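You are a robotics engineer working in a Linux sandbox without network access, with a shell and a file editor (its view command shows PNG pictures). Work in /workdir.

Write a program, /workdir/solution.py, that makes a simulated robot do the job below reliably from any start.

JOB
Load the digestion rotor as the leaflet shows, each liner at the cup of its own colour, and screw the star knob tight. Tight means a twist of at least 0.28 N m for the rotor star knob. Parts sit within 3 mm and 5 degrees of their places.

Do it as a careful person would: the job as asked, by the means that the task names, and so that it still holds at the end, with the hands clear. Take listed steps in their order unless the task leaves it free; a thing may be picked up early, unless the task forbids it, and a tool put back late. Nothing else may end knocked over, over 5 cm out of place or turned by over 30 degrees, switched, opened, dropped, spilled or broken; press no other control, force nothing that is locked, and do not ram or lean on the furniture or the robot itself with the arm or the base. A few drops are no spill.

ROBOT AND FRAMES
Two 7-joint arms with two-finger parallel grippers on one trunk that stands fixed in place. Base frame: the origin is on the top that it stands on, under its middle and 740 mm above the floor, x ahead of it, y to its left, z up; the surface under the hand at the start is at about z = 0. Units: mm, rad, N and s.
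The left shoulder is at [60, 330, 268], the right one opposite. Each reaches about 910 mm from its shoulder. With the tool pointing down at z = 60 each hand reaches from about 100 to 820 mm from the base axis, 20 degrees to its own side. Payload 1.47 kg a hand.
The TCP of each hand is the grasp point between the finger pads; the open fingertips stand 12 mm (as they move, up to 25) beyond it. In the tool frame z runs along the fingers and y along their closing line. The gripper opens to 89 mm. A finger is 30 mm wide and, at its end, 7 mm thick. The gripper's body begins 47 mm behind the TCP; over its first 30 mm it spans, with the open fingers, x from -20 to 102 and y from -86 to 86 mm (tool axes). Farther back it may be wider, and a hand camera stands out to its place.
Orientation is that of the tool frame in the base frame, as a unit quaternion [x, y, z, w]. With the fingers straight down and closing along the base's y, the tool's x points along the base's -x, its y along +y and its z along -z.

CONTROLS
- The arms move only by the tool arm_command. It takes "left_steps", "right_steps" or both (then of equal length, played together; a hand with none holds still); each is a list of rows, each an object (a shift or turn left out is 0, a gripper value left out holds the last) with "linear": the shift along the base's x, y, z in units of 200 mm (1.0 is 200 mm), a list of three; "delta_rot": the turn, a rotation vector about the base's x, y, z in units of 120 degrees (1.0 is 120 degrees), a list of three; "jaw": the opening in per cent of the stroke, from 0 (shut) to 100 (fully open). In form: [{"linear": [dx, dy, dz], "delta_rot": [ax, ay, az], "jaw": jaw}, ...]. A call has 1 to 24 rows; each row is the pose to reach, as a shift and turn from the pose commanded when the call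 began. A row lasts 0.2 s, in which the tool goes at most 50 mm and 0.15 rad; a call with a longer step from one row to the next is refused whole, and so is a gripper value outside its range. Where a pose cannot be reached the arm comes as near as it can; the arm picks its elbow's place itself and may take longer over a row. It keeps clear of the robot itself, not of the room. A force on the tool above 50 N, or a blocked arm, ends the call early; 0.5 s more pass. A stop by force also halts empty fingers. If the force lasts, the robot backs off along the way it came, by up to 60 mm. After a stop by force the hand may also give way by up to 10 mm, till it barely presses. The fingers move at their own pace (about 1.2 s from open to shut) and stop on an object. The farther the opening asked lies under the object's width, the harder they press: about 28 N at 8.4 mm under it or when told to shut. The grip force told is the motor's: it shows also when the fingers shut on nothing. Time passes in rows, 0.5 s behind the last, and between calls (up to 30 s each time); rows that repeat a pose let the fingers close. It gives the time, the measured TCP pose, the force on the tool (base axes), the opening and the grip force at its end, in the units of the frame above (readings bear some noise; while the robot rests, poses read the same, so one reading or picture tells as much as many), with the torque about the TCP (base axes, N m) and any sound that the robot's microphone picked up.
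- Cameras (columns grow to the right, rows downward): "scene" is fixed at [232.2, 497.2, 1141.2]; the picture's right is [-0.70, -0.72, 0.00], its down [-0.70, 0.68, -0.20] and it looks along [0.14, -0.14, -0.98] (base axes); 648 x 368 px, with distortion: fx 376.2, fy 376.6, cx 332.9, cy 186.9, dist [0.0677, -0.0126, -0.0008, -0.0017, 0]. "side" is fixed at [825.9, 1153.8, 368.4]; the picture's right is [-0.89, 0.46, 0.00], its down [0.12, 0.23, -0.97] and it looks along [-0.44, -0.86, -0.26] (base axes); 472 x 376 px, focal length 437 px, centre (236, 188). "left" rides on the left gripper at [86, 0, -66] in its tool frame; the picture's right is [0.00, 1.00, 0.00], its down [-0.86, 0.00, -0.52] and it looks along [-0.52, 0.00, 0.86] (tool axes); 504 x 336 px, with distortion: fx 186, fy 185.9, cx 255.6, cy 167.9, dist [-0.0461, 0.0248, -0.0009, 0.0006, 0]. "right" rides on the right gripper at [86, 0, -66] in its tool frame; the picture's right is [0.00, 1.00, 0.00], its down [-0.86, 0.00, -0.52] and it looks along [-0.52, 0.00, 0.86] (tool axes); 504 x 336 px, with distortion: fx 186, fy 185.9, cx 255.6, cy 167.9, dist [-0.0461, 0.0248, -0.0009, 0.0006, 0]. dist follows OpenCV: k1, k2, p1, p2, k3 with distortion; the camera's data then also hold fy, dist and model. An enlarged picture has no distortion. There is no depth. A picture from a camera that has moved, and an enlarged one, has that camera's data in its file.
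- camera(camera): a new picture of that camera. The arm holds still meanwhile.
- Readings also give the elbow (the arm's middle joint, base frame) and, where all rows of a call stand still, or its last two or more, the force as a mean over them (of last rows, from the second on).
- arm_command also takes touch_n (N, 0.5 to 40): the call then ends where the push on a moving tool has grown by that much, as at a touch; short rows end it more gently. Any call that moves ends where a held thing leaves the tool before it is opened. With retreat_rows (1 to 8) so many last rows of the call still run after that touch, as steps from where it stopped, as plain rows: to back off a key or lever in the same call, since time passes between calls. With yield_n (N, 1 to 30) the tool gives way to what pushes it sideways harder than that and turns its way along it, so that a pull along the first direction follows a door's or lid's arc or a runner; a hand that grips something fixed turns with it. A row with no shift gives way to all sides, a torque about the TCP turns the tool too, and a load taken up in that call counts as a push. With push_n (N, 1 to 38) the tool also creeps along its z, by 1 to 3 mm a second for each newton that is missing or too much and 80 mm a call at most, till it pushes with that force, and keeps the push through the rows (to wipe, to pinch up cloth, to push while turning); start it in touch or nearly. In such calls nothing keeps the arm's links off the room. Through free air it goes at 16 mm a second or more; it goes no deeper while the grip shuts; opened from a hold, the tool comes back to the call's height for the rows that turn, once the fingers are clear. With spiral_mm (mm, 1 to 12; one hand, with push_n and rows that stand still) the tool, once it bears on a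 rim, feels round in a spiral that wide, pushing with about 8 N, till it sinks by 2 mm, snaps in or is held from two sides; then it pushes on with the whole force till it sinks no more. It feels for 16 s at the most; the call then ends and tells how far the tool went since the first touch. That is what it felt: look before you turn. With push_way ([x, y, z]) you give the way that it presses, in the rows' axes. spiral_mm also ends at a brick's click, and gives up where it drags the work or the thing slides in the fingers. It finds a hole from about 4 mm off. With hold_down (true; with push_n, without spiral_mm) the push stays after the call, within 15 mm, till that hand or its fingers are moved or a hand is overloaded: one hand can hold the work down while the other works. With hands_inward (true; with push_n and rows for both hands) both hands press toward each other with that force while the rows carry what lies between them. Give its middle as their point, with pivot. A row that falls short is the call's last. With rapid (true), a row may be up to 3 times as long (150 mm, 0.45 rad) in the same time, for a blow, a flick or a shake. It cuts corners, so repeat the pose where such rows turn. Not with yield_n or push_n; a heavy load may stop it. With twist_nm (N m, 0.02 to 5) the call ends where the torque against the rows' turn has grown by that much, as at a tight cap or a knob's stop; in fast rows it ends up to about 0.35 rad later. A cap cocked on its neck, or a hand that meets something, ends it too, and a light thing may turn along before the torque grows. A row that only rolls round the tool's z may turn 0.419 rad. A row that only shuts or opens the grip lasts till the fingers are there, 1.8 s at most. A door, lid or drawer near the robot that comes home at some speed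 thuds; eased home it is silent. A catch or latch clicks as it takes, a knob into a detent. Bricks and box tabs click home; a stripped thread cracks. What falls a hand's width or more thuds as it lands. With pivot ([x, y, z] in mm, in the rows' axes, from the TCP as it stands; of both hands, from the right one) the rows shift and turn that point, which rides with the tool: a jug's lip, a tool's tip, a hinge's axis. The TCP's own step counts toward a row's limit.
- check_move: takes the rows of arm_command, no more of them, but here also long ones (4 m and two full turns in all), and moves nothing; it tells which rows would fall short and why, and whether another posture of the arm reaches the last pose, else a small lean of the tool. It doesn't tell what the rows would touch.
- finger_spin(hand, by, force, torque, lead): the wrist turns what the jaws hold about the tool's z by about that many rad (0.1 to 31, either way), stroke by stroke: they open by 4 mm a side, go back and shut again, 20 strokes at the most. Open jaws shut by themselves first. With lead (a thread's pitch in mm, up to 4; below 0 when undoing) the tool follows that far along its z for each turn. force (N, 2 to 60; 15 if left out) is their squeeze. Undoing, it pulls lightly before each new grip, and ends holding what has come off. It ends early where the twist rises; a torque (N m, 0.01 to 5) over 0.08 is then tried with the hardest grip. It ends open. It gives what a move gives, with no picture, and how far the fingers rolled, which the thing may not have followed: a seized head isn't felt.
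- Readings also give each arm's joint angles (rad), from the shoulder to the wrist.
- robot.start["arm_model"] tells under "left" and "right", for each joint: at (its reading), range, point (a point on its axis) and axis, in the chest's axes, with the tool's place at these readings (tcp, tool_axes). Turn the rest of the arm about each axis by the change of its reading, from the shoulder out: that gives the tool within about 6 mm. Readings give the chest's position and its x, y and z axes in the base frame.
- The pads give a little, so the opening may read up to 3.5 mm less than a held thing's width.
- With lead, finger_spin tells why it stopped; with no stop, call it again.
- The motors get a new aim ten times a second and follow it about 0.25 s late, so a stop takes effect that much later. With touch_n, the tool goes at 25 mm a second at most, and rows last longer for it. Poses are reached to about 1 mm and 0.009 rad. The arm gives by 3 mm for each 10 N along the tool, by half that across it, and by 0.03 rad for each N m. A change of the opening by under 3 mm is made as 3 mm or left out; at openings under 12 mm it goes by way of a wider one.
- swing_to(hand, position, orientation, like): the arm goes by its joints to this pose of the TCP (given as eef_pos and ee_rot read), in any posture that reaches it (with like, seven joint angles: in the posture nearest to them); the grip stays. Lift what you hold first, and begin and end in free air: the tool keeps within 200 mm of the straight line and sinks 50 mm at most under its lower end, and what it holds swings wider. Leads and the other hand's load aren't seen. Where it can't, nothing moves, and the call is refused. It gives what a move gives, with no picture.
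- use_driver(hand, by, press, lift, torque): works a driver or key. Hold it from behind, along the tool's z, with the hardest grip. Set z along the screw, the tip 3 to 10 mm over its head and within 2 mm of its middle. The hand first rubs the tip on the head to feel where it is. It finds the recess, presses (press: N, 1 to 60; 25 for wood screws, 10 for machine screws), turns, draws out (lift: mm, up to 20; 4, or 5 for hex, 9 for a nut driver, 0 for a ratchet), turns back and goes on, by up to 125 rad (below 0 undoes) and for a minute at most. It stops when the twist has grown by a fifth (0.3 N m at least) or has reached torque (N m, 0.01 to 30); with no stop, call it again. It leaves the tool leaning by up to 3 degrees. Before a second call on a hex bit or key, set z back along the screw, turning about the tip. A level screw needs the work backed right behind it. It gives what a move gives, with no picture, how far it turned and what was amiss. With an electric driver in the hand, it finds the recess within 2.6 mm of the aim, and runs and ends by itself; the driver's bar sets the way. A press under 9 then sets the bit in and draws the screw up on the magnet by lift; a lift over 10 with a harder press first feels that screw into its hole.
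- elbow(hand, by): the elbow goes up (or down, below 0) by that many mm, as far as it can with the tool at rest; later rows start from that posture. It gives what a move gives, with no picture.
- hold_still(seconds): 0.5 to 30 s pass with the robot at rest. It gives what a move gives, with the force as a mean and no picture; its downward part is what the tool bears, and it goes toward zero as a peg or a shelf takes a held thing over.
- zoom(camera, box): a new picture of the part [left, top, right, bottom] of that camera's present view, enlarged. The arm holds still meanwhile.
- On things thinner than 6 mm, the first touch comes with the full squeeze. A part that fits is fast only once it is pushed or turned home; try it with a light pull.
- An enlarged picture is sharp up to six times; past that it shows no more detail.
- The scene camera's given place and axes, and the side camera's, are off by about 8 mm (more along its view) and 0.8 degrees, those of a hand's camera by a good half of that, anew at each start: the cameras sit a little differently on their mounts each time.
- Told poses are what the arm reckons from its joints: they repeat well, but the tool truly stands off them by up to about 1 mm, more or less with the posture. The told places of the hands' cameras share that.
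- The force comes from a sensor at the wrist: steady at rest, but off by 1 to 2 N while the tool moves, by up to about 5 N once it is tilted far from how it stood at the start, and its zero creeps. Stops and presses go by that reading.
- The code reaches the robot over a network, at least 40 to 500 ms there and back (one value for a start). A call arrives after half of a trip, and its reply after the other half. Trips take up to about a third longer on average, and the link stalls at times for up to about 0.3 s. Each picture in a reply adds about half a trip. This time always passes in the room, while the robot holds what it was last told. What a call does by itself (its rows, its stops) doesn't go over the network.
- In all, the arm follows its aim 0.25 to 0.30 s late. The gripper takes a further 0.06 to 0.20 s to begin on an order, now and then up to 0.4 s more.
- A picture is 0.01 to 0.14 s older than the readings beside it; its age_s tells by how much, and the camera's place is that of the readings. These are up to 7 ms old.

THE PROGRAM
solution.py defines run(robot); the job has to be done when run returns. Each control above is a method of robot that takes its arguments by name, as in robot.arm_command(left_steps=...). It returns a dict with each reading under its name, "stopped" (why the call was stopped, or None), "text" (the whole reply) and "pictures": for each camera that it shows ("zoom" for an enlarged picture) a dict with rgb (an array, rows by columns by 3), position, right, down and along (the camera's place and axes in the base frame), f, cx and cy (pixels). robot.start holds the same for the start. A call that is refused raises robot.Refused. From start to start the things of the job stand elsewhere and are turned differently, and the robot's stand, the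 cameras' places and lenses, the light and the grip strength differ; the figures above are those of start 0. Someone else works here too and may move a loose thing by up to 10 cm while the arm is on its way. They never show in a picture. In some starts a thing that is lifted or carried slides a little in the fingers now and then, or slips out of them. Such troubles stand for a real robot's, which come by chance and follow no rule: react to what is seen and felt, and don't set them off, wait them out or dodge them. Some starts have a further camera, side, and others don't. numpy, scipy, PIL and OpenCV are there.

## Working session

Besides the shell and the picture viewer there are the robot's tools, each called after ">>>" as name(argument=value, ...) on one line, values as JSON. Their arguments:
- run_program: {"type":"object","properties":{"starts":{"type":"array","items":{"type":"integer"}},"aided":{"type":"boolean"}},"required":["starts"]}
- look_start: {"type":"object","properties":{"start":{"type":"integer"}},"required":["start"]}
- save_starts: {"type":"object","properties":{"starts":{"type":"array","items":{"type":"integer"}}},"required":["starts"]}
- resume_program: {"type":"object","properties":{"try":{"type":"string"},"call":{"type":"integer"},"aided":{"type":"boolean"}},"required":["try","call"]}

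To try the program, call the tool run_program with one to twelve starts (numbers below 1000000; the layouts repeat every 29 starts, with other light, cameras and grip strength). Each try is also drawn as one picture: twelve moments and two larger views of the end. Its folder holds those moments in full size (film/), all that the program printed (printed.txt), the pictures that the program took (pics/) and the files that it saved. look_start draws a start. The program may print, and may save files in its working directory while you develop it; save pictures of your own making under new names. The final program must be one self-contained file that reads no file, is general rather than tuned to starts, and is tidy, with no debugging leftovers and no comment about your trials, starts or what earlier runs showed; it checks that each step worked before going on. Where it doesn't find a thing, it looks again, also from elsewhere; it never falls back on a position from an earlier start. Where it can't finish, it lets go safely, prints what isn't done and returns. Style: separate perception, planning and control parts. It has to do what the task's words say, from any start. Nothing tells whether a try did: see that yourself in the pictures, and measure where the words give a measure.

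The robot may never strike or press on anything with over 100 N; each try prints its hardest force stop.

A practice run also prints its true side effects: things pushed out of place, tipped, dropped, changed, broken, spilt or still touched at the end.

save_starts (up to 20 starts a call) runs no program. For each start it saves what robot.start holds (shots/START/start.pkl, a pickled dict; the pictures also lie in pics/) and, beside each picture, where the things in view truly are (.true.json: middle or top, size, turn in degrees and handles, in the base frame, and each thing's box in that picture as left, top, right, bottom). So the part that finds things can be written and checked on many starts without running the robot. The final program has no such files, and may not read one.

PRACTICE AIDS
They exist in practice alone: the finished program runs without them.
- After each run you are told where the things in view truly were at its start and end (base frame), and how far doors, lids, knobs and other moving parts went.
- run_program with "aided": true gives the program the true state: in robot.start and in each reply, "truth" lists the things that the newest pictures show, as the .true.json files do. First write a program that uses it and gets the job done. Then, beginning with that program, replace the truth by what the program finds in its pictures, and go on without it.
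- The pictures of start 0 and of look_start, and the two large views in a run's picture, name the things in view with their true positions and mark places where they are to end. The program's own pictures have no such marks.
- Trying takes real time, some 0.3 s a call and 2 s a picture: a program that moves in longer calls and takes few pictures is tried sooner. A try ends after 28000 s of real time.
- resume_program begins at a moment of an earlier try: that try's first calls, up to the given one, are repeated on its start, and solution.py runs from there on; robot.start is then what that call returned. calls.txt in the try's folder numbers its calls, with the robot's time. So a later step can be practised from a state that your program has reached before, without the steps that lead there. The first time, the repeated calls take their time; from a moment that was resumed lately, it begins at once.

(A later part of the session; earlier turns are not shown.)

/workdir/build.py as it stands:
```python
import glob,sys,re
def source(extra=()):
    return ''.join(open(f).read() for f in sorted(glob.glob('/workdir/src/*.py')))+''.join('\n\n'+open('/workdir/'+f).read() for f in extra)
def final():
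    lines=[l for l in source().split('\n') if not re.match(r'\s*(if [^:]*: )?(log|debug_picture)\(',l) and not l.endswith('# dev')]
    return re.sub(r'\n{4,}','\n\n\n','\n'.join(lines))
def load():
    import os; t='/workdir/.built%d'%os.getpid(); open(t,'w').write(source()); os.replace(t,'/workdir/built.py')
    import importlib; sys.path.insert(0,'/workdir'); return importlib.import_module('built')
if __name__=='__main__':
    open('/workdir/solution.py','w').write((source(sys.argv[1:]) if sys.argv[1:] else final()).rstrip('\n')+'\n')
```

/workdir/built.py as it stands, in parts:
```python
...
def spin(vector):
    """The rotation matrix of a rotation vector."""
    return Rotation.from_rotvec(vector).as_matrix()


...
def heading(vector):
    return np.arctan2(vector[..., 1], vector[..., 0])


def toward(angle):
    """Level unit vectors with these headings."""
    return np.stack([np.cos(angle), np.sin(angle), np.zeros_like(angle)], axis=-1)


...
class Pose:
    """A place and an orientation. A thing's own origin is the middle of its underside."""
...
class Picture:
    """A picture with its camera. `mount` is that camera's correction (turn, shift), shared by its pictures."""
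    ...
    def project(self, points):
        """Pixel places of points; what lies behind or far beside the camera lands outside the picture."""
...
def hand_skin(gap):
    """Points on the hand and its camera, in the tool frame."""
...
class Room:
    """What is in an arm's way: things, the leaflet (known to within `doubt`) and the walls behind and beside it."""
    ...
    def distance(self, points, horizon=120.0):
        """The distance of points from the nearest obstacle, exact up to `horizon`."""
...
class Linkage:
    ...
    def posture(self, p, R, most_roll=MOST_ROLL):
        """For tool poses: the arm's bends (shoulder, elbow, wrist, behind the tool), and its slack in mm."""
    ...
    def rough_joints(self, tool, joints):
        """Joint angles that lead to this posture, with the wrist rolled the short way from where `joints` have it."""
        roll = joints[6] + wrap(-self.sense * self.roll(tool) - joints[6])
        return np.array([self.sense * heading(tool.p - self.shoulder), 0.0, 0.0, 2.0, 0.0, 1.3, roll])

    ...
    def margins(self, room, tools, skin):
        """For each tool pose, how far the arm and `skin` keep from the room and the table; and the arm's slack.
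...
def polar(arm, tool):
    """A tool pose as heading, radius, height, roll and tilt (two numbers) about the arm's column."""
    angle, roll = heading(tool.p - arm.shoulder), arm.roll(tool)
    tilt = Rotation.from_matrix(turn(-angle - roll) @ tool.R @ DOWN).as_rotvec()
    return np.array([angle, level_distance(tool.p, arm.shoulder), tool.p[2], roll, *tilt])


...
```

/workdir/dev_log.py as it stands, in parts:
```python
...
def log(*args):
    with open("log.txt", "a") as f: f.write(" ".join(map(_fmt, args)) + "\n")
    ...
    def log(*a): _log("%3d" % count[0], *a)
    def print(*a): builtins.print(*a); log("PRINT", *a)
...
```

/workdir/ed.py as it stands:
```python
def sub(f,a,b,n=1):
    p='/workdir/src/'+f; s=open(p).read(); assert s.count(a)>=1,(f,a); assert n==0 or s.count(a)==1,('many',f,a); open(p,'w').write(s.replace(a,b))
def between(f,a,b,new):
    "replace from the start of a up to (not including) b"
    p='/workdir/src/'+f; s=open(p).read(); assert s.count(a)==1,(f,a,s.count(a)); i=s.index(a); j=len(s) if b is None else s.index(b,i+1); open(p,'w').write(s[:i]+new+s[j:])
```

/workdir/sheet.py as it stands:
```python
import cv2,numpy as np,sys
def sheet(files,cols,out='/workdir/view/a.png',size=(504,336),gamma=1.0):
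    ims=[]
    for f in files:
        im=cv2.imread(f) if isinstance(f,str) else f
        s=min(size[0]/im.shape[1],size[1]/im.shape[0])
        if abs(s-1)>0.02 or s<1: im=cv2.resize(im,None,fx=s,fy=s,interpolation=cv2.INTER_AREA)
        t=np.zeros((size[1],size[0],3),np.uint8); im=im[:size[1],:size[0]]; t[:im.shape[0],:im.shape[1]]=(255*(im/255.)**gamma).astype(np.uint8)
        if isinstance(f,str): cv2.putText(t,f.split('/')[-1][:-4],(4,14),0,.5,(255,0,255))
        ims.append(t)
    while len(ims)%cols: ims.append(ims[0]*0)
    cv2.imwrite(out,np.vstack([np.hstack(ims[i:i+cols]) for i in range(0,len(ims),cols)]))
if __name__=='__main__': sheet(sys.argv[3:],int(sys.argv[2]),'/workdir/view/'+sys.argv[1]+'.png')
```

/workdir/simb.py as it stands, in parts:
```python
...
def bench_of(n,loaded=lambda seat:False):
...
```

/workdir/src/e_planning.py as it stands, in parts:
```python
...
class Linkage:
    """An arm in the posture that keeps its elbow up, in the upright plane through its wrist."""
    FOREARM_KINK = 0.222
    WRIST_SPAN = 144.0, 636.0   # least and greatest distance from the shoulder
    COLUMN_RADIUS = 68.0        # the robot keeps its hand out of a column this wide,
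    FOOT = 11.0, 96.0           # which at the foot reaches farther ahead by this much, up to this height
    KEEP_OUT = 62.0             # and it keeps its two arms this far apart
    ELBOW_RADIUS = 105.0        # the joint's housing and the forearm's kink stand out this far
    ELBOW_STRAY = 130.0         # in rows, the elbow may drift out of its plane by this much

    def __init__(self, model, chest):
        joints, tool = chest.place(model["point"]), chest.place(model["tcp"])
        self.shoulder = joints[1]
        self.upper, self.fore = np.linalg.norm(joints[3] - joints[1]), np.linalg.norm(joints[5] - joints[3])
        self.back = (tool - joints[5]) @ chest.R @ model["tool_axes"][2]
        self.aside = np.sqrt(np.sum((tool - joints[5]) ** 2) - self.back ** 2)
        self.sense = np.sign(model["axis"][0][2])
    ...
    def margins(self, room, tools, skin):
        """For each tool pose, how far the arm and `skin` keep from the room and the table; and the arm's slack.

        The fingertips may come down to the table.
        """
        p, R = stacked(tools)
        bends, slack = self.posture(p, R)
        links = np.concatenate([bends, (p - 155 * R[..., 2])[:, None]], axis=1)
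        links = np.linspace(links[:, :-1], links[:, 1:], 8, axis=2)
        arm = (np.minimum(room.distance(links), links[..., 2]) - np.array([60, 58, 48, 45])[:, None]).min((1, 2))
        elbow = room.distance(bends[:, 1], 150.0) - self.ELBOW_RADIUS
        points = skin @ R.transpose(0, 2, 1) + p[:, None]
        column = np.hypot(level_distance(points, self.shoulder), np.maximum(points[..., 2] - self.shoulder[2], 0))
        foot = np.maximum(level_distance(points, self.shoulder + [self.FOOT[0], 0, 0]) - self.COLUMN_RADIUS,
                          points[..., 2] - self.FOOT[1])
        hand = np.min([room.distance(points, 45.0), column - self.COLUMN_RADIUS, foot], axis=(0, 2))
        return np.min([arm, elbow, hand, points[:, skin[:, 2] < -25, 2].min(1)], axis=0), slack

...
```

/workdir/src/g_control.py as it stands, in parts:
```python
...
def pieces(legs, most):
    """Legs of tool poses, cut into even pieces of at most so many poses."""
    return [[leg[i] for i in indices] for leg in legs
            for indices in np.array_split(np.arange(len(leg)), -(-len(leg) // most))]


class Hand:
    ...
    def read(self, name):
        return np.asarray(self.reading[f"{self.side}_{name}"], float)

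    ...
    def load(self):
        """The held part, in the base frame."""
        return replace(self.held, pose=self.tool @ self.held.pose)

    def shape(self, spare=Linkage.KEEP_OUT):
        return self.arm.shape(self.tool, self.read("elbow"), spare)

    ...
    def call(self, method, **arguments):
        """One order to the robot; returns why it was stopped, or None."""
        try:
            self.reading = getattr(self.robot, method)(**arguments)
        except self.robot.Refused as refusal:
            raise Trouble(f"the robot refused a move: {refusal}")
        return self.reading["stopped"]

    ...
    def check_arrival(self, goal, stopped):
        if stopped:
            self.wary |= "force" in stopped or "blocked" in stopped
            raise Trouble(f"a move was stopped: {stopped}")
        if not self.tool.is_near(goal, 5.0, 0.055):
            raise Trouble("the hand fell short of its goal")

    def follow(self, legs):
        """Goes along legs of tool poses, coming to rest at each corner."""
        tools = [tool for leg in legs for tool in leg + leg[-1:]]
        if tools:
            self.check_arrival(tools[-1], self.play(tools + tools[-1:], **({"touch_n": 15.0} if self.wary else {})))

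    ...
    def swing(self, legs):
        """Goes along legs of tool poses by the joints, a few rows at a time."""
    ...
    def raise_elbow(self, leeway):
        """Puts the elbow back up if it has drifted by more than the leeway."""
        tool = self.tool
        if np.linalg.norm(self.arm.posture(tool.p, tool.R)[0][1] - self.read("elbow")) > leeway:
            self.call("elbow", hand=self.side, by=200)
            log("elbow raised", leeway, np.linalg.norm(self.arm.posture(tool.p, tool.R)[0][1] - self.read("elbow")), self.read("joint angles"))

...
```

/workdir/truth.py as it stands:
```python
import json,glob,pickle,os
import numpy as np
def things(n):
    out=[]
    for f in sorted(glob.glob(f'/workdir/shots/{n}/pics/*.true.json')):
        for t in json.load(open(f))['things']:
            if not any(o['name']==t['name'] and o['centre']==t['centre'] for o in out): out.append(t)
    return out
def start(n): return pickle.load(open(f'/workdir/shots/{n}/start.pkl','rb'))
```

```bash
cd /workdir && python3 - <<'EOF'
from ed import *
between('g_control.py', '    def swing(self, legs):', '    def raise_elbow(self, leeway):', '''    def swing(self, legs):
        """Goes along legs of tool poses by the joints, a few rows at a time.

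        Where the joints find no way it goes by rows, so few at a time that the elbow can be kept up.
        """
        for piece in pieces(legs, 7):
            tool = piece[-1]
            try:
                stopped = self.call("swing_to", hand=self.side, position=tool.p.tolist(),
                                    orientation=Rotation.from_matrix(tool.R).as_quat().tolist(),
                                    like=self.arm.rough_joints(tool, self.read("joint angles")).tolist())
            except Trouble:
                log("swing refused", self.side, self.read("joint angles"), polar(self.arm, self.tool), polar(self.arm, tool))
                for few in pieces([piece], 2):
                    self.follow([few])
                    self.raise_elbow(45.0)
            else:
                log("swung", self.side, self.read("joint angles"), self.tool.p - tool.p)
                self.check_arrival(tool, stopped)

''')
EOF
sed -n '/def swing/,/def travel/p' src/g_control.py; python3 build.py dev_log.py; grep -l "refused" runs/*/printed.txt | tr '\n' ' '
```

```text
    def swing(self, legs):
        """Goes along legs of tool poses by the joints, a few rows at a time.

        Where the joints find no way it goes by rows, so few at a time that the elbow can be kept up.
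        """
        for piece in pieces(legs, 7):
            tool = piece[-1]
            try:
                stopped = self.call("swing_to", hand=self.side, position=tool.p.tolist(),
                                    orientation=Rotation.from_matrix(tool.R).as_quat().tolist(),
                                    like=self.arm.rough_joints(tool, self.read("joint angles")).tolist())
            except Trouble:
                log("swing refused", self.side, self.read("joint angles"), polar(self.arm, self.tool), polar(self.arm, tool))
                for few in pieces([piece], 2):
                    self.follow([few])
                    self.raise_elbow(45.0)
            else:
                log("swung", self.side, self.read("joint angles"), self.tool.p - tool.p)
                self.check_arrival(tool, stopped)

    def raise_elbow(self, leeway):
        """Puts the elbow back up if it has drifted by more than the leeway."""
        tool = self.tool
        if np.linalg.norm(self.arm.posture(tool.p, tool.R)[0][1] - self.read("elbow")) > leeway:
            self.call("elbow", hand=self.side, by=200)
            log("elbow raised", leeway, np.linalg.norm(self.arm.posture(tool.p, tool.R)[0][1] - self.read("elbow")), self.read("joint angles"))

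    def travel(self, goal, room):
runs/006_start0/printed.txt runs/015_start27/printed.txt runs/085_start382/printed.txt runs/086_start382/printed.txt 
```

>>> run_program(starts=[382])

```text
start 382: the program ran to its end; ended at 993 s after 588 calls; force stops 0; side effects: none; picture: runs/088_start382/film.png
truly, at the start (base frame, mm): digestion rotor middle [273.0, 273.0, 84.0], turned -37.0 degrees; pressure sleeve middle [444.0, 191.0, 42.0], turned -41.0 degrees; red banded liner middle [299.0, -135.0, 52.0], turned 17.0 degrees; liner lid middle [495.0, 394.0, 14.0], turned 142.0 degrees; pressure sleeve middle [394.0, 420.0, 42.0], turned -157.0 degrees; yellow banded liner middle [230.0, 16.0, 52.0], turned -136.0 degrees; liner lid middle [414.0, 100.0, 14.0], turned 135.0 degrees; pressure sleeve middle [476.0, 303.0, 42.0], turned -126.0 degrees; green banded liner middle [341.0, 24.0, 52.0], turned 2.0 degrees; liner lid middle [366.0, 147.0, 14.0], turned -35.0 degrees; pressure sleeve middle [736.0, 240.0, 42.0], turned 134.0 degrees; blue banded liner middle [182.0, -25.0, 52.0], turned 49.0 degrees; liner lid middle [117.0, 193.0, 14.0], turned -104.0 degrees; rotor clamping cross middle [760.0, 418.0, 15.0], turned 116.0 degrees; rotor star knob middle [162.0, -134.0, 11.0], turned 6.0 degrees; leaflet middle [547.0, 14.0, 133.0], turned -137.0 degrees
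truly, at the end (base frame, mm): digestion rotor middle [273.0, 273.0, 84.0], turned -38.0 degrees; pressure sleeve middle [217.0, 266.0, 56.0], turned -113.0 degrees; red banded liner middle [217.0, 266.0, 66.0], turned 122.0 degrees; liner lid middle [279.0, 217.0, 124.0], turned 99.0 degrees; pressure sleeve middle [265.0, 329.0, 56.0], turned -109.0 degrees; yellow banded liner middle [279.0, 218.0, 66.0], turned -132.0 degrees; liner lid middle [266.0, 329.0, 124.0], turned 173.0 degrees; pressure sleeve middle [279.0, 217.0, 56.0], turned 162.0 degrees; green banded liner middle [328.0, 279.0, 66.0], turned 41.0 degrees; liner lid middle [217.0, 266.0, 124.0], turned -118.0 degrees; pressure sleeve middle [329.0, 279.0, 56.0], turned 107.0 degrees; blue banded liner middle [265.0, 329.0, 66.0], turned -144.0 degrees; liner lid middle [329.0, 279.0, 124.0], turned -56.0 degrees; rotor clamping cross middle [273.0, 272.0, 138.0], turned 52.0 degrees; rotor star knob middle [273.0, 273.0, 164.0], turned 95.0 degrees
sleeve at the yellow cup: a move was stopped: stopped in row 5 (left hand): the held thing left the tool; the commanded pose is now the measured one
ARM the right forearm leant on something, up to 7 N
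sleeve at the yellow cup: the part has slid in the fingers
cross: the part is no longer where it was
The rotor is loaded and the knob tightened to 0.47 N m.
real 538 s, cpu 78 s, calls 588
```

```bash
cd /workdir && grep -n -A14 "swing refused" runs/088_start382/log.txt | cut -c1-220 | head -50; echo ......; grep -n -B45 -A12 "PRINT ARM" runs/088_start382/log.txt | cut -c1-220
```

```text
......
156-140 fallen? sleeve [502.5 253.2  50. ] 90.00 0.69
157-140 fallen? sleeve [506.5 253.2  50. ] 90.00 0.59
158-141 arrived left [ 0.41 -0.22 -0.3   2.   -0.07  1.35  0.81] 
159-143 review fallen sleeve [510.42 244.87  19.09] [ 0.64  0.2  -0.91] 89.91 0.83
160-143    pic 19
161-144 arrived left [ 0.53 -0.23 -0.41  2.   -0.09  1.36 -0.67] 
162-146 review fallen sleeve [510.67 244.11  19.24] [ 0.25 -0.77  0.16] 90.03 0.83
163-146    pic 20
164-147 arrived left [ 0.72 -0.26 -0.58  2.   -0.14  1.36 -2.07] 
165-149 review fallen sleeve [510.1  244.43  19.14] [-0.57  0.33 -0.11] 90.62 0.86
166-149    pic 21
167-149 choice right -2.09 False
168-150 swung left [-0.44 -0.19 -0.02  1.89 -0.01  1.44 -1.79] [-0.27 -0.17 -0.48]
169-151 swung left [-0.93 -0.15 -0.05  1.75 -0.01  1.54 -1.38] [ 0.54 -0.42  0.53]
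170-152 swung left [-1.43 -0.11 -0.01  1.62  0.    1.63 -1.04] [ 0.13 -0.4   0.07]
171-153 swung left [-1.61 -0.06 -0.27  1.49 -0.01  1.71 -0.68] [ 0.38 -0.55 -0.28]
172-154 swung left [-1.81  0.01 -0.54  1.32  0.    1.81 -0.35] [-0.12 -1.11 -0.44]
173-155 swung left [-2.23  0.11 -0.64  1.13  0.07  1.93 -0.05] [ 0.36 -1.61 -0.2 ]
174-155 arrived left [-2.23  0.11 -0.64  1.13  0.07  1.93 -0.05] 
175-156 swung right [ 0.8  -0.11  0.07  1.5   0.01  1.75 -0.74] [0.31 0.2  0.07]
176-157 swung right [ 0.89  0.12  0.18  1.52 -0.02  1.5  -1.46] [-0.25  0.43 -0.07]
177-158 swung right [ 1.2   0.44  0.05  1.35 -0.03  1.35 -2.19] [ 0.1  -0.18 -0.5 ]
178-158 arrived right [ 1.2   0.44  0.05  1.35 -0.03  1.35 -2.19] cramped
179-159 sight rotor 0.87 [272.95 273.39   1.28] 0.13
180-160 swung right [ 1.17  0.18  0.07  1.45 -0.02  1.5  -2.19] [-0.36  0.29  0.  ]
181-161 swung right [ 1.21  0.28  0.03  1.32 -0.01  1.54 -1.41] [-0.08 -0.07  0.2 ]
182-162 swung right [ 1.25  0.35 -0.02  1.22  0.01  1.57 -0.76] [-0.2  0.2  0.3]
183-163 swung right [ 1.23  0.63 -0.    1.06  0.    1.46 -0.75] [-0.33  0.1   0.3 ]
184-163 arrived right [ 1.23  0.63 -0.    1.06  0.    1.46 -0.75] cramped
185-164 sight rotor 0.88 [272.01 273.26   1.49] 0.13
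186-165 arrived right [ 1.35  0.63 -0.19  1.07  0.11  1.46  0.7 ] 
187-166 sight rotor 0.90 [271.52 273.74   1.28] 0.13
188-167 arrived right [ 1.46  0.66 -0.39  1.04  0.24  1.49  2.09] 
189-168 sight rotor 0.92 [272.25 274.57   1.06] 0.13
190-168 calibration right [ 3.99  0.38 -1.57] [0.46 0.2  1.15] 0.19 [0.87 0.88 0.90 0.92]
191-170 swung right [ 1.32  0.7  -0.24  1.06  0.02  1.37  1.31] [ 0.16  0.11 -0.44]
192-171 swung right [ 1.2   0.56 -0.17  1.41 -0.03  0.93  0.47] [-0.   -0.27 -0.49]
193-172 swung right [ 0.84  0.59  0.07  1.5   0.23  0.71 -0.65] [-0.03 -0.4  -0.23]
194-173 swung right [ 0.44  0.95  0.53  1.04  0.1   1.09 -1.38] [-0.52  0.18  0.67]
195-173 arrived right [ 0.44  0.95  0.53  1.04  0.1   1.09 -1.38] cramped
196-175 review fallen sleeve [509.88 245.38  20.43] [-0.22  0.95  1.29] 90.69 0.88
197-175    pic 22
198-175 pick sleeve None [489.4  282.05  20.93] moved [-0.22  0.95  1.29] 0.88 [  0.87 718.51  35.08   1.21   0.    -0.52   0.  ]
199-179 confirm sleeve 0.83 [ 0.34 -0.68 -1.15] 1.00
200-179    pic 23
201:180 PRINT ARM the right forearm leant on something, up to 7 N
202-181 gripped 40.00 25.8 [ 0.7  0.1 -0.1]
203-184 held 0.89 shift [-0.15 -0.37 -0.03] turn [ 0.    0.01 -0.  ] gap 40.00
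204-184    pic 24
205-184 set down sleeve [149.8   84.59  -0.  ] 0.00 [  1.33 434.47  72.83  -0.81   0.     1.06  -0.  ]
206-185     [call 185 elbow] None 
207-185 TEXT right hand out of reach, approached as far as the arm can: row 1
208-185 elbow raised 45.00 31.19 [ 0.53  0.92  0.36  1.02  0.25  1.12 -1.45]
209-186 swung right [ 0.91  0.58  0.07  1.44  0.05  1.02 -0.76] [-0.87  0.2  -0.21]
210-187 swung right [ 1.13  0.64 -0.02  1.26 -0.04  1.5  -0.18] [0.01 0.13 0.18]
211-188 swung right [1.03 0.76 0.18 1.09 0.06 1.93 0.29] [ 0.36 -0.78 -0.22]
212-189 swung right [0.83 0.66 0.29 1.44 0.39 1.96 0.6 ] [ 0.04 -0.44 -0.43]
213-189 arrived right [0.83 0.66 0.29 1.44 0.39 1.96 0.6 ] cramped
```

```bash
cd /workdir && awk '$1>=170 && $1<=186' runs/088_start382/joints.txt | cut -d' ' -f1,9-15; cat mk_resume.py; cat simb.py; cat t_lean2.py | head -60; cat leanlib.py | head -60
```

```text
170 1.323 0.696 -0.243 1.058 0.023 1.372 1.307
171 1.204 0.565 -0.175 1.407 -0.03 0.93 0.469
172 0.845 0.588 0.075 1.497 0.234 0.707 -0.653
173 0.44 0.946 0.525 1.044 0.101 1.094 -1.382
177 0.443 0.951 0.524 1.033 0.101 1.1 -1.379
178 0.442 1.045 0.513 1.101 0.093 0.953 -1.435
180 0.45 1.114 0.506 1.094 0.084 0.899 -1.459
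181 0.45 1.115 0.506 1.091 0.082 0.902 -1.461
182 0.447 1.094 0.51 1.098 0.084 0.916 -1.454
183 0.442 0.955 0.532 1.025 0.091 1.108 -1.375
185 0.531 0.923 0.358 1.018 0.251 1.124 -1.445
186 0.909 0.585 0.065 1.435 0.054 1.025 -0.761
"""python3 mk_resume.py RUNDIR CALL : builds a solution.py that goes on from that call, with the state read from the log"""
import sys,re,subprocess
from devlib import *
d,call=sys.argv[1],int(sys.argv[2]); n=int(d.rstrip('/').split('start')[-1])
lines=[l for l in open(d+'/log.txt') if l.split()[0].isdigit() and int(l.split()[0])<=call]
T=true_things(n); rotor=[t for t in T if t.kind is ROTOR][0]; L=true_leaflet(n)
seated=list(dict.fromkeys(m.group(1) for l in lines if (m:=re.search(r'seated (.*?) \[',l))))
lost=[(m.group(1)) for l in lines if (m:=re.search(r'lost at \[(.*?)\]',l))][-1]
kind=[l.split()[2] for l in lines if l.split()[1]=='pick'][-1]
side=[l.split()[2] for l in lines if l.split()[1]=='choice'][-1]
mounts={s:mount_of(d,s).tolist() for s in ('left','right')}
open('dev_resume.py','w').write(f'''
_Bench = Bench
def Bench(robot):
    import pickle
    now = robot.start
    class R:
        Refused = robot.Refused
        start = pickle.load(open('/workdir/shots/{n}/start.pkl', 'rb'))
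        def __getattr__(self, k): return getattr(robot, k)
    b = _Bench(R())
    for h in b.hands:
        h.reading = now; h.mount[:] = {mounts}[h.side]; h.calibrated = bool(h.mount.any())
    b.rotor = Thing(ROTOR, Pose.standing(*{rotor.pose.p[:2].tolist()}, yaw={rotor.pose.yaw}))
    b.colours = ["green", "blue", "red", "yellow"]
    b.leaflet, b.doubt = Pose.standing(*{L.p[:2].tolist()}, yaw={L.yaw}), 6.0
    b.hands.sort(key=lambda hand: level_distance(hand.arm.shoulder, b.rotor.pose.p))
    b.hand, b.idle = sorted(b.hands, key=lambda h: h.side != "{side}")
    b.table = list(np.array({[t.pose.p.tolist() for t in T if t.kind is not ROTOR]}))
    def survey():
        for seat in Loader(b).seats():
            if str(seat) in {seated}: b.loaded[seat] = Thing(seat.kind, seat.pose, seat.colour if seat.kind is LINER else None)
        b.lost = [Thing({kind.upper()}, Pose.standing(*{[float(x) for x in lost.split()][:2]}))]
        b.hand.width = GRIPS[{kind.upper()}].width
        Loader(b).back_off()
        b.check_rotor()
        b.search()
    b.survey = survey
    return b
_work = Loader.work
def work(self):
    self.checked = set(self.bench.loaded)
    _work(self)
Loader.work = work
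''')
subprocess.run(['python3','build.py','dev_log.py','dev_resume.py']+sys.argv[3:])
"""An offline bench: planning only."""
from devlib import *
import time
class FakeRobot:
    class Refused(Exception): pass
    def __init__(s,n): s.start=dict(start(n))
def set_tool(hand,tool):
    r=dict(hand.reading); s=hand.side
    r[s+'_eef_pos']=tool.p.tolist(); r[s+'_ee_rot']=Rotation.from_matrix(tool.R).as_quat().tolist()
    r[s+'_elbow']=hand.arm.posture(tool.p,tool.R)[0][1].tolist()
    r[s+'_joint angles']=hand.arm.rough_joints(tool,np.zeros(7)).tolist()
    hand.reading=r
def bench_of(n,loaded=lambda seat:False):
    b=Bench(FakeRobot(n)); T=true_things(n)
    b.rotor=[t for t in T if t.kind is ROTOR][0]; b.colours=["green","blue","red","yellow"]
    b.leaflet,b.doubt=true_leaflet(n),6.0
    b.hands.sort(key=lambda hand: level_distance(hand.arm.shoulder,b.rotor.pose.p))
    b.hand,b.idle=b.hands
    b.loose=[t for t in T if t.kind is not ROTOR]; b.table=[t.pose.p for t in b.loose]
    L=Loader(b)
    for seat in L.seats():
        if loaded(seat):
            b.loaded[seat]=Thing(seat.kind,seat.pose,seat.colour if seat.kind is LINER else None)
            b.loose.remove(next(t for t in b.loose if seat.takes(t)))
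    set_tool(b.idle,b.berths(b.idle)[0])
    set_tool(b.hand,viewing_pose(b.hand.arm,b.room(),b.rotor.pose.p,265,0.75,b.hand.skin()))
    return b,L
def switch(b,hand):
    if hand is not b.hand:
        b.hand,b.idle=b.idle,b.hand
        set_tool(b.idle,b.berths(b.idle)[0])
        set_tool(b.hand,viewing_pose(b.hand.arm,b.room(),b.rotor.pose.p,265,0.75,b.hand.skin()) or b.hand.tool)
from leanlib import *
import time,sys
from multiprocessing import Pool
def job(e):
    out=[]
    d=e['d']; files=pic_files(d); lines=[l for l in open(d+'/log.txt') if l.split() and l.split()[0].isdigit()]
    first=e['views'][0][0]; last=e['views'][-1][0]
    side=e['views'][0][1]
    searches=sorted({int(l.split()[0]) for l in lines if 'fallen? sleeve' in l and first-1<=int(l.split()[0])<=last})
    searches=[c for c in searches if c-1 not in searches][:3]
    others=e['others']; room=Room(others+e['rest']+MAST,true_leaflet(int(d.split('start')[-1])),6.)
    for c in searches:
        p=pic_of(d,c,side); eye=p.pose.p
        could=lambda m:(room.distance(m,30.)>5)&~hidden(m,eye,room.things)&room.in_front(m,eye)
        hints=find_fallen(p,SLEEVE,e['rotor'].pose.p,240.,RESTS[SLEEVE],could)[:4]+find_fallen(p,SLEEVE,e['rotor'].pose.p,120.,PERCHES,could)[:4]
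        closes=[v[0] for v in e['views'] if v[2]=='found' and c<v[0]<=c+8]
        for h in hints:
            # a close-up of that round that holds the hint
            ps=[pic_of(d,k,side) for k in closes]
            ps=[q for q in ps if q.inside(q.project(thing_skin(h))).mean()>0.9 and np.linalg.norm(q.pose.p-eye)<1] or [p]
            t=time.time(); s=settle_fallen(ps[0],h,others+e['rest'],8.)
            out.append('   %d hint %s %3.0f %.2f -> err %s %3.0f score %.2f %s see %.2f %.1fs'%(c,(h.middle-e['part'].middle).round(),np.degrees(h.pose.tilt),h.score,(s.middle-e['part'].middle).round(),np.degrees(np.arccos(s.pose.R[:,2]@e['part'].pose.R[:,2])),s.score,'ADMIT' if s.score>.6 else '',see_through(ps[0],s,others),time.time()-t))
            if s.score>.6: break
    return '%s %d\n'%(d,e['call'])+'\n'.join(out)
def j(i): return job(ALL[i])
if __name__=='__main__':
    with Pool(2) as P:
        for r in P.map(j,range(len(ALL))): print(r)
from devlib import *
import re
def events(d):
    n=int(d.split('start')[-1]); T=true_things(n); R=[t for t in T if t.kind is ROTOR][0]
    lines=[l.rstrip() for l in open(d+'/log.txt')]
    seated=[]; side=None; out=[]; ev=None; files=pic_files(d)
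    for l in lines:
        w=l.split()
        if not w or not w[0].isdigit(): continue
        c=int(w[0])
        if len(w)>2 and w[1]=='arrived': side=w[2]
        if m:=re.search(r'seated sleeve at the (\w+) cup',l): seated.append(m.group(1))
        if m:=re.search(r'LEAN (-?\d+) \S+ \[(.*?)\]',l):
            mid=np.array(m.group(2).split(),float)-[0,0,1.2]
            cups=[(R.pose@Seat(SLEEVE,i).pose).p for i in range(4)]
            cup=min(cups,key=lambda p:level_distance(p,mid)); h=heading(mid-cup)
            part=Thing(SLEEVE,Pose.standing(*mid[:2],mid[2]-42)).turned(spin(np.radians(36)*toward(h+np.pi/2)))
            others=[R]+[Thing(SLEEVE,R.pose@Seat(SLEEVE,["green","blue","red","yellow"].index(s)).pose) for s in set(seated)]
            ev=dict(d=d,call=c,part=part,others=others,rest=[t for t in T if t.kind not in (ROTOR,SLEEVE)],views=[],rotor=R); out.append(ev)
        if ev and w[1]=='gripped': ev=None
        if ev and c in files and (w[1]=='found' and w[2]=='sleeve' and float(l.split(']')[1].split()[0])>1 or w[1] in('review','confirm')):
            ev['views'].append((c,side,w[1],l))
    return out
ALL=[e for d in sorted(glob.glob('runs/074_start*')) for e in events(d)]
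```

```bash
cd /workdir && cat > t_382.py <<'EOF'
from simb import *
s=start(382)
def fk(side,q):
    m=s['arm_model'][side]; P=np.array(m['point'],float); A=np.array(m['axis'],float); at=np.array(m['at'])
    pts=np.vstack([P,m['tcp']]); R=np.array(m['tool_axes'],float).T
    for i in range(6,-1,-1):
        r=spin(A[i]*(q[i]-at[i])); pts[i+1:]=P[i]+(pts[i+1:]-P[i])@r.T; R=r@R
    return pts+np.array(s['chest position']),R
b,L=bench_of(382)
hand=[h for h in b.hands if h.side=='right'][0]
room=Room([],b.leaflet,0.0)
print('leaflet',b.leaflet.p,b.leaflet.yaw)
for line in open('runs/088_start382/joints.txt'):
    v=list(map(float,line.split()))
    if 172<=v[0]<=186:
        pts,R=fk('right',v[8:15]); tool=Pose(pts[7],R)
        pl=hand.arm.posture(tool.p,tool.R)[0]
        seg=np.linspace(pts[3],pts[5],20); segp=np.linspace(pl[1],pl[2],20)
        print(int(v[0]),'tool',tool.p.round(),'elbow',pts[3].round(),'plan',pl[1].round(),'wrist',pts[5].round(),'plan',pl[2].round())
        print('    true fore dist %.0f at %d; plan %.0f at %d; margin %.1f'%(room.distance(seg).min(),room.distance(seg).argmin(),room.distance(segp).min(),room.distance(segp).argmin(), hand.arm.margins(Room([],b.leaflet,6.0),[tool],hand_skin(54))[0][0]), ((seg[room.distance(seg).argmin()]-b.leaflet.p)@b.leaflet.R).round())
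EOF
python3 t_382.py; ls runs/088_start382/film; grep -h "ARM" runs/0[6-8]*/printed.txt | sort | uniq -c | sort -rn | head -30; grep -l "leant" runs/0[6-8]*/printed.txt
```

```text
leaflet [481.19  84.58   0.  ] -2.3911010752322315
172 tool [469. 238. 180.] elbow [ 194. -173.  483.] plan [ 188. -168.  483.] wrist [398.  94. 382.] plan [396.  96. 383.]
    true fore dist 208 at 0; plan 215 at 0; margin 104.4 [386.  -8. 483.]
173 tool [525. 216. 156.] elbow [ 288. -194.  403.] plan [ 256. -158.  411.] wrist [526.  61. 362.] plan [519.  71. 369.]
    true fore dist 129 at 0; plan 153 at 19; margin 64.6 [331.  71. 403.]
177 tool [526. 217. 156.] elbow [ 288. -193.  401.] plan [ 257. -158.  410.] wrist [527.  62. 363.] plan [520.  71. 369.]
    true fore dist 129 at 0; plan 153 at 19; margin 64.5 [330.  71. 401.]
178 tool [526. 218.  76.] elbow [ 299. -188.  376.] plan [ 264. -148.  386.] wrist [524.  65. 284.] plan [517.  77. 292.]
    true fore dist 104 at 19; plan 120 at 19; margin 33.6 [-18.  44. 284.]
180 tool [526. 218.  35.] elbow [ 304. -184.  356.] plan [ 269. -142.  367.] wrist [523.  67. 245.] plan [516.  79. 253.]
    true fore dist 86 at 19; plan 103 at 19; margin 13.4 [-19.  42. 245.]
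181 tool [526. 217.  36.] elbow [ 304. -184.  356.] plan [ 269. -143.  367.] wrist [524.  67. 245.] plan [517.  79. 253.]
    true fore dist 86 at 19; plan 102 at 19; margin 13.1 [-19.  42. 245.]
182 tool [525. 218.  47.] elbow [ 303. -185.  362.] plan [ 267. -144.  373.] wrist [523.  67. 256.] plan [516.  79. 264.]
    true fore dist 92 at 19; plan 108 at 19; margin 19.6 [-19.  42. 256.]
183 tool [525. 217. 157.] elbow [ 288. -192.  400.] plan [ 257. -158.  409.] wrist [527.  62. 364.] plan [520.  72. 371.]
    true fore dist 129 at 0; plan 154 at 19; margin 64.7 [330.  71. 400.]
185 tool [525. 218. 158.] elbow [ 278. -181.  406.] plan [ 257. -157.  409.] wrist [524.  66. 367.] plan [520.  72. 371.]
    true fore dist 145 at 0; plan 155 at 19; margin 64.7 [330.  55. 406.]
186 tool [419. 209. 167.] elbow [ 183. -166.  483.] plan [ 178. -162.  484.] wrist [377. 117. 405.] plan [375. 118. 405.]
    true fore dist 220 at 0; plan 226 at 0; margin 115.4 [388. -20. 483.]
00_0s.png
01_39s.png
02_67s.png
03_122s.png
04_178s.png
05_251s.png
06_314s.png
07_441s.png
08_606s.png
09_794s.png
10_883s.png
11_993s.png
      1 ARM the right forearm leant on something, up to 7 N
runs/088_start382/printed.txt
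```

```bash
cd /workdir && cat > t_skel.py <<'EOF'
from devlib import *
import sys
def fk(s,side,q):
    m=s['arm_model'][side]; P=np.array(m['point'],float); A=np.array(m['axis'],float); at=np.array(m['at'])
    pts=np.vstack([P,m['tcp']]); R=np.array(m['tool_axes'],float).T; A=A.copy()
    for i in range(6,-1,-1):
        r=spin(A[i]*(q[i]-at[i])); pts[i+1:]=P[i]+(pts[i+1:]-P[i])@r.T; R=r@R; A[i+1:]=A[i+1:]@r.T
    return pts+np.array(s['chest position']),A,R
if __name__=='__main__':
    ims=[]
    for n,cam in ((0,'scene'),(382,'scene'),(0,'side'),(382,'side')):
        s=start(n)
        if cam not in s['pictures']: continue
        pic=Picture(s['pictures'][cam]); k=640/pic.rgb.shape[1]*1.25
        im=cv2.resize(np.ascontiguousarray(pic.rgb[...,::-1]),None,fx=k,fy=k,interpolation=cv2.INTER_CUBIC)
        for side in ('left','right'):
            pts,A,R=fk(s,side,s[side+'_joint angles'])
            U=lambda p:tuple(int(x) for x in (pic.project(np.array([p]))[0]+.5)*k)
            for a,b in zip(pts,pts[1:]): cv2.line(im,U(a),U(b),(0,0,255),1)
            for t in np.linspace(0,1,6):
                c=pts[3]+t*(pts[5]-pts[3])
                cv2.line(im,U(c),U(c+100*A[3]),(0,200,0),1); cv2.line(im,U(c),U(c-100*A[3]),(255,0,0),1)
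                for d in (50,100):
                    cv2.circle(im,U(c+d*A[3]),2,(0,200,0),-1); cv2.circle(im,U(c-d*A[3]),2,(255,0,0),-1)
            print(n,side,'A3',A[3].round(2),'A5',A[5].round(2), pts.round().tolist())
        ims.append(cv2.copyMakeBorder(im,0,max(640-im.shape[0],0),0,0,cv2.BORDER_CONSTANT))
    cv2.imwrite('view/skel.png',np.vstack([np.hstack(ims[:2])[:460],np.hstack(ims[2:4])]))
EOF
python3 t_skel.py
```

```text
0 left A3 [-0.58  0.82  0.05] A5 [-0.58  0.81  0.  ] [[60.0, 330.0, 268.0], [60.0, 330.0, 268.0], [-23.0, 254.0, 539.0], [18.0, 281.0, 558.0], [304.0, 482.0, 585.0], [304.0, 482.0, 585.0], [366.0, 526.0, 488.0], [366.0, 526.0, 338.0]]
0 right A3 [-0.65  0.76  0.03] A5 [-0.66  0.76  0.  ] [[60.0, -330.0, 268.0], [60.0, -330.0, 268.0], [100.0, -306.0, 557.0], [140.0, -272.0, 549.0], [406.0, -43.0, 560.0], [406.0, -43.0, 560.0], [463.0, 6.0, 463.0], [463.0, 6.0, 313.0]]
382 left A3 [-0.49  0.85  0.18] A5 [-0.52  0.86 -0.  ] [[60.0, 330.0, 268.0], [60.0, 330.0, 268.0], [-24.0, 227.0, 529.0], [20.0, 248.0, 551.0], [326.0, 417.0, 581.0], [326.0, 417.0, 581.0], [391.0, 456.0, 484.0], [391.0, 456.0, 334.0]]
382 right A3 [-0.71  0.71  0.03] A5 [-0.72  0.7   0.  ] [[60.0, -330.0, 268.0], [60.0, -330.0, 268.0], [124.0, -277.0, 549.0], [159.0, -241.0, 534.0], [406.0, 8.0, 506.0], [406.0, 8.0, 506.0], [459.0, 62.0, 409.0], [459.0, 63.0, 259.0]]
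0 left A3 [-0.58  0.82  0.05] A5 [-0.58  0.81  0.  ] [[60.0, 330.0, 268.0], [60.0, 330.0, 268.0], [-23.0, 254.0, 539.0], [18.0, 281.0, 558.0], [304.0, 482.0, 585.0], [304.0, 482.0, 585.0], [366.0, 526.0, 488.0], [366.0, 526.0, 338.0]]
0 right A3 [-0.65  0.76  0.03] A5 [-0.66  0.76  0.  ] [[60.0, -330.0, 268.0], [60.0, -330.0, 268.0], [100.0, -306.0, 557.0], [140.0, -272.0, 549.0], [406.0, -43.0, 560.0], [406.0, -43.0, 560.0], [463.0, 6.0, 463.0], [463.0, 6.0, 313.0]]
382 left A3 [-0.49  0.85  0.18] A5 [-0.52  0.86 -0.  ] [[60.0, 330.0, 268.0], [60.0, 330.0, 268.0], [-24.0, 227.0, 529.0], [20.0, 248.0, 551.0], [326.0, 417.0, 581.0], [326.0, 417.0, 581.0], [391.0, 456.0, 484.0], [391.0, 456.0, 334.0]]
382 right A3 [-0.71  0.71  0.03] A5 [-0.72  0.7   0.  ] [[60.0, -330.0, 268.0], [60.0, -330.0, 268.0], [124.0, -277.0, 549.0], [159.0, -241.0, 534.0], [406.0, 8.0, 506.0], [406.0, 8.0, 506.0], [459.0, 62.0, 409.0], [459.0, 63.0, 259.0]]
```

View /workdir/view/skel.png

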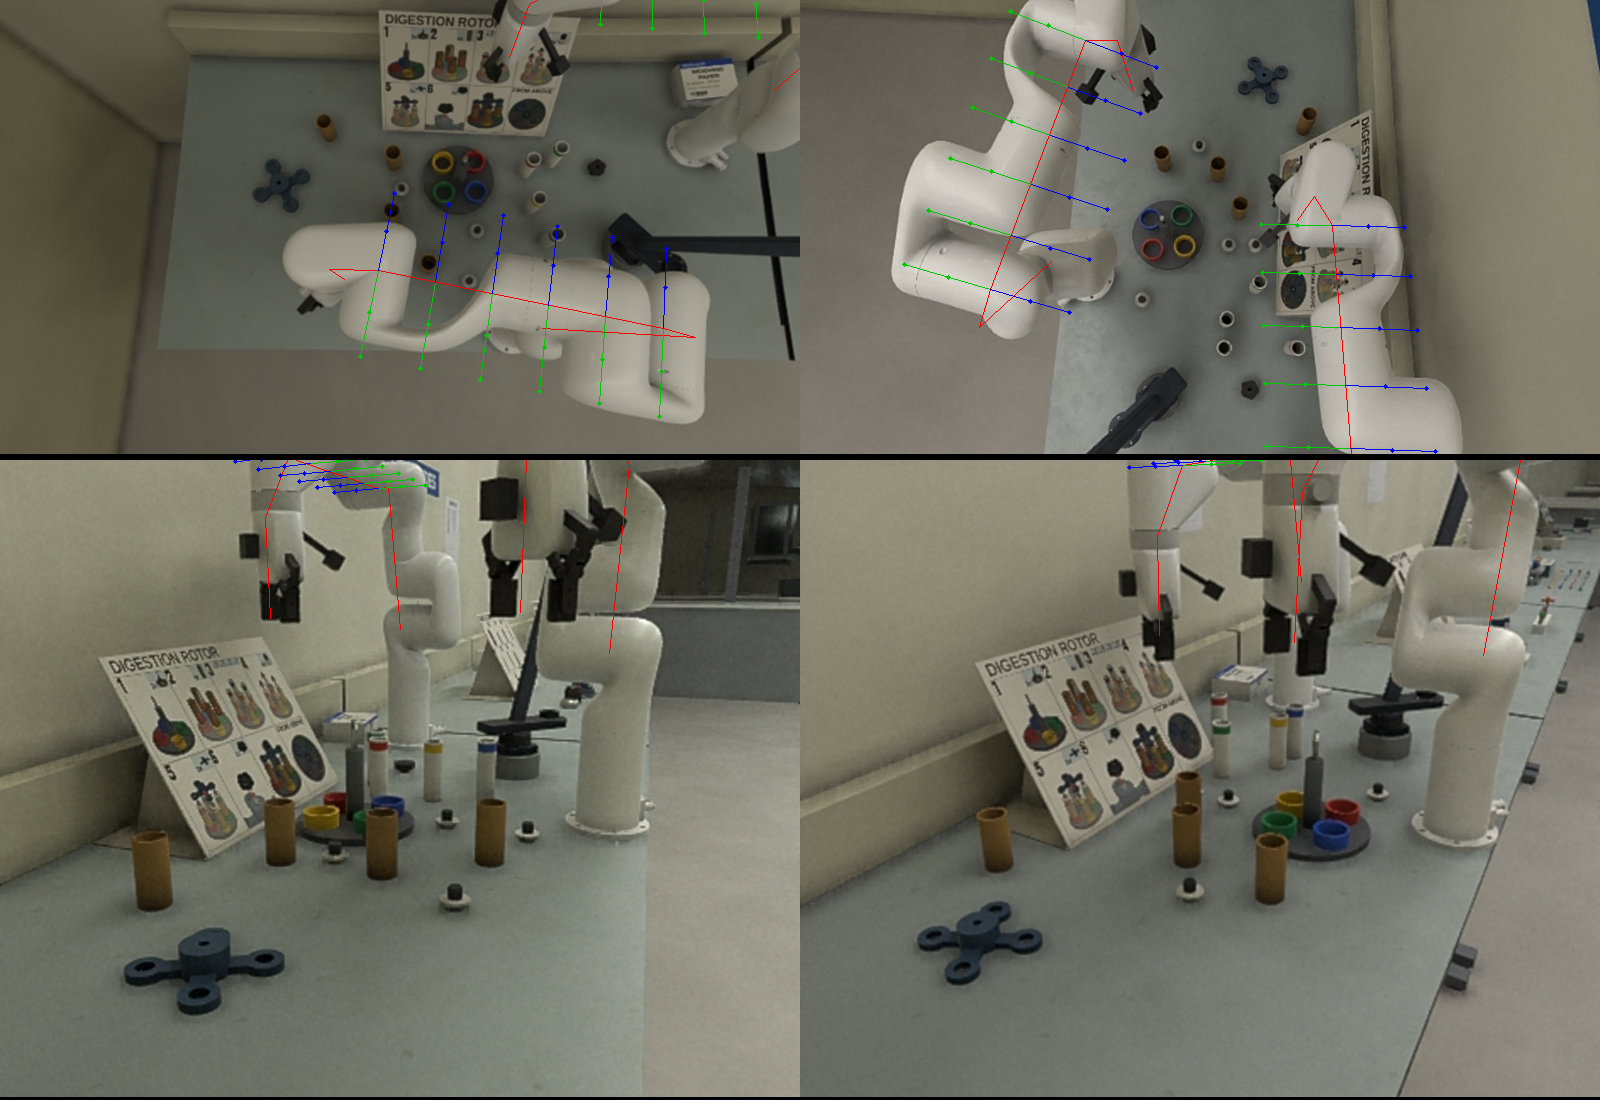

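```bash
cd /workdir && cat t_cover.py; cat devlib.py | head -50; nproc; python3 - <<'EOF'
import pickle
s=pickle.load(open('/workdir/shots/0/start.pkl','rb'))
for side in ('left','right'): print(side, s['arm_model'][side]['axis'][0])
EOF
```

```text
from simb import *
import sys
from multiprocessing import Pool
def trial(args):
    n,i,dx,dy=args
    b,L=bench_of(n)
    part=b.loose[i]; order=[SLEEVE,LINER,LID,CROSS,KNOB]
    p0=part.pose.p; kind=part.kind; colour=part.colour; yaw=part.pose.yaw
    b,L=bench_of(n,lambda s: order.index(s.kind)<order.index(kind))
    part=next(t for t in b.loose if np.allclose(t.pose.p,p0))
    new=replace(part,pose=Pose.standing(p0[0]+dx,p0[1]+dy,yaw=yaw))
    room=b.bare_room().without(part)
    room=replace(room,things=room.things+[Thing(Kind('col',((0,0,65.,0,100.),)),Pose.standing(*h.arm.shoulder[:2])) for h in b.hands])
    if room.distance(thing_skin(new),30.).min()<10: return None
    part.pose=new.pose
    seat=L.seat_of(part)
    plan=L.best_plan(seat,[part])
    if plan is None:
        return (n,kind.name,part.pose.p[:2].round().tolist(),'clear' if L.clearing_plan([part]) else 'NOPLAN',0)
    switch(b,plan.hand); h=b.hand
    ok=plan_way(h.arm,b.room(),h.tool,plan.tool.raised(OVER_PARTS),hand_skin(round(plan.width+14))) is not None
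    return (n,kind.name,part.pose.p[:2].round().tolist(),'ok' if ok else 'NOWAY',round(plan.worth),h.side)
if __name__=='__main__':
    rng=np.random.default_rng(int(sys.argv[1])); jobs=[]
    have={int(d)%29:int(d) for d in os.listdir('shots') if d.isdigit()}
    for k in range(int(sys.argv[2])):
        n=have[rng.integers(29)]; r=rng.uniform(50,100); a=rng.uniform(0,6.283)
        jobs.append((n,rng.integers(14),r*np.cos(a),r*np.sin(a)))
    with Pool(os.cpu_count()) as P: R=[r for r in P.map(trial,jobs,4) if r]
    print(len(R),Counter(r[3] for r in R))
    for r in R:
        if r[3]!='ok' or r[4]<-20: print(r)
import build; build.load()
from built import *
import json,pickle,glob,os
from truth import things,start
from sheet import sheet
np.set_printoptions(precision=2,suppress=True,linewidth=170)
def kind_of(name):
    for k in (LID,SLEEVE,CROSS,KNOB,LINER):
        if name.endswith(k.name): return k
    return ROTOR if name=='digestion rotor' else None
def true_things(n):
    out=[]
    for t in things(n):
        k=kind_of(t['name'])
        if k: out.append(Thing(k,Pose.standing(*t['centre'][:2],yaw=np.radians(t['yaw']+(45 if k in (ROTOR,CROSS) else 0))),t['name'].split()[0] if k is LINER else None))
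    return out
def true_leaflet(n):
    l=[x for x in things(n) if x['name']=='leaflet']
    if not l: return Pose.standing(505,255,yaw=-np.pi/2)
    a=np.radians(l[0]['yaw']); return Pose(np.array(l[0]['centre'][:2]+[0])-96.5*turn(a)[:,1],turn(a))
def draw(pic,ts,others=(),im=None):
    im=np.ascontiguousarray(pic.rgb[...,::-1]).copy() if im is None else im
    for t in ts:
        P,_=outline(pic,t,others)
        for u in pic.project(t.pose.place(P)): cv2.circle(im,(int(u[0]*8),int(u[1]*8)),5,(255,0,255),-1,cv2.LINE_AA,3)
        u=pic.project(t.pose.p); cv2.putText(im,f'{t.kind.name} {t.score:.2f} {t.colour or ""}',(int(np.clip(u[0],0,400)),int(np.clip(u[1],24,330))),0,.4,(0,255,255))
    return im
def pic_files(d):
    calls=[int(l.split()[0]) for l in open(d+'/calls.txt') if l.split()[-1] in ('zoom','camera') and l[0].isdigit()]
    files=sorted((f[:-5] for f in os.listdir(d+'/pics') if f.endswith('.json') and not f.startswith('000') and 'true' not in f),key=lambda f:int(f.split('_')[0]))
    return dict(zip(calls,files))
def mount_of(d,side):
    import re
    r=np.zeros(6)
    for l in open(d+'/log.txt'):
        m=re.search(r'calibration %s \[(.*?)\] \[(.*?)\]'%side,l)
        if m: r=np.concatenate([np.array(m.group(1).split(),float)*1e-3,np.array(m.group(2).split(),float)])
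    return r
def pic_of(d,call,side='left'):
    name=pic_files(d)[call]
    j=json.load(open(f'{d}/pics/{name}.json')); j['rgb']=cv2.imread(f'{d}/pics/{name}.png')[...,::-1].copy(); return Picture(j,mount_of(d,side))
CAM_IN_TOOL=None
def tool_of(pic,n=0,side='left'):
    s=start(n); t=Pose(np.array(s[side+'_eef_pos']),Rotation.from_quat(s[side+'_ee_rot']).as_matrix())
    return t.inverse()@Picture(s['pictures'][side]).told
2
left [0.0, 0.0, -1.0]
right [0.0, 0.0, 1.0]
```

```bash
cd /workdir && cat > t_bulge.py <<'EOF'
from t_cover import *
if __name__=='__main__':
    have={int(d)%29:int(d) for d in os.listdir('shots') if d.isdigit()}
    jobs=[(have[k],i,0,0) for k in sorted(have) for i in range(14)]
    rng=np.random.default_rng(5)
    for k in range(200):
        n=have[rng.integers(29)]; r=rng.uniform(50,100); a=rng.uniform(0,6.283)
        jobs.append((n,rng.integers(14),r*np.cos(a),r*np.sin(a)))
    with Pool(2) as P: R=P.map(trial,jobs,4)
    pickle.dump(R,open(sys.argv[1],'wb'))
    print(Counter(r[3] for r in R if r))
EOF
time python3 t_bulge.py before.pkl
```

```text
Counter({'ok': 551})
real	7m35.575s
user	11m3.958s
sys	0m10.554s
```

```bash
cd /workdir && python3 - <<'EOF'
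from ed import *
sub('e_planning.py', '''    ELBOW_STRAY = 130.0 ''', '''    BULGE = 55.0, 50.0          # the forearm bows out on its outer side: a rod this far aside, with this radius
    ELBOW_STRAY = 130.0 ''')
sub('e_planning.py', '''        elbow = room.distance(bends[:, 1], 150.0) - self.ELBOW_RADIUS
''', '''        elbow = room.distance(bends[:, 1], 150.0) - self.ELBOW_RADIUS
        outer = toward(heading(bends[:, 2:3] - self.shoulder) - self.sense * np.pi / 2)
        bulge = room.distance(links[:, 1] + self.BULGE[0] * outer).min(1) - self.BULGE[1]
''')
sub('e_planning.py', 'return np.min([arm, elbow, hand, points', 'return np.min([arm, elbow, bulge, hand, points')
EOF
python3 t_382.py | grep -A1 "^180"; time python3 t_bulge.py after.pkl; python3 - <<'EOF'
import pickle
A=pickle.load(open('/workdir/before.pkl','rb'));B=pickle.load(open('/workdir/after.pkl','rb'))
for i,(a,b) in enumerate(zip(A,B)):
    if a!=b: print(i,a,b)
EOF
```

```text
180 tool [526. 218.  35.] elbow [ 304. -184.  356.] plan [ 269. -142.  367.] wrist [523.  67. 245.] plan [516.  79. 253.]
    true fore dist 86 at 19; plan 103 at 19; margin -1.0 [-19.  42. 245.]
Counter({'ok': 551})
real	7m19.812s
user	12m22.046s
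sys	0m11.599s
```

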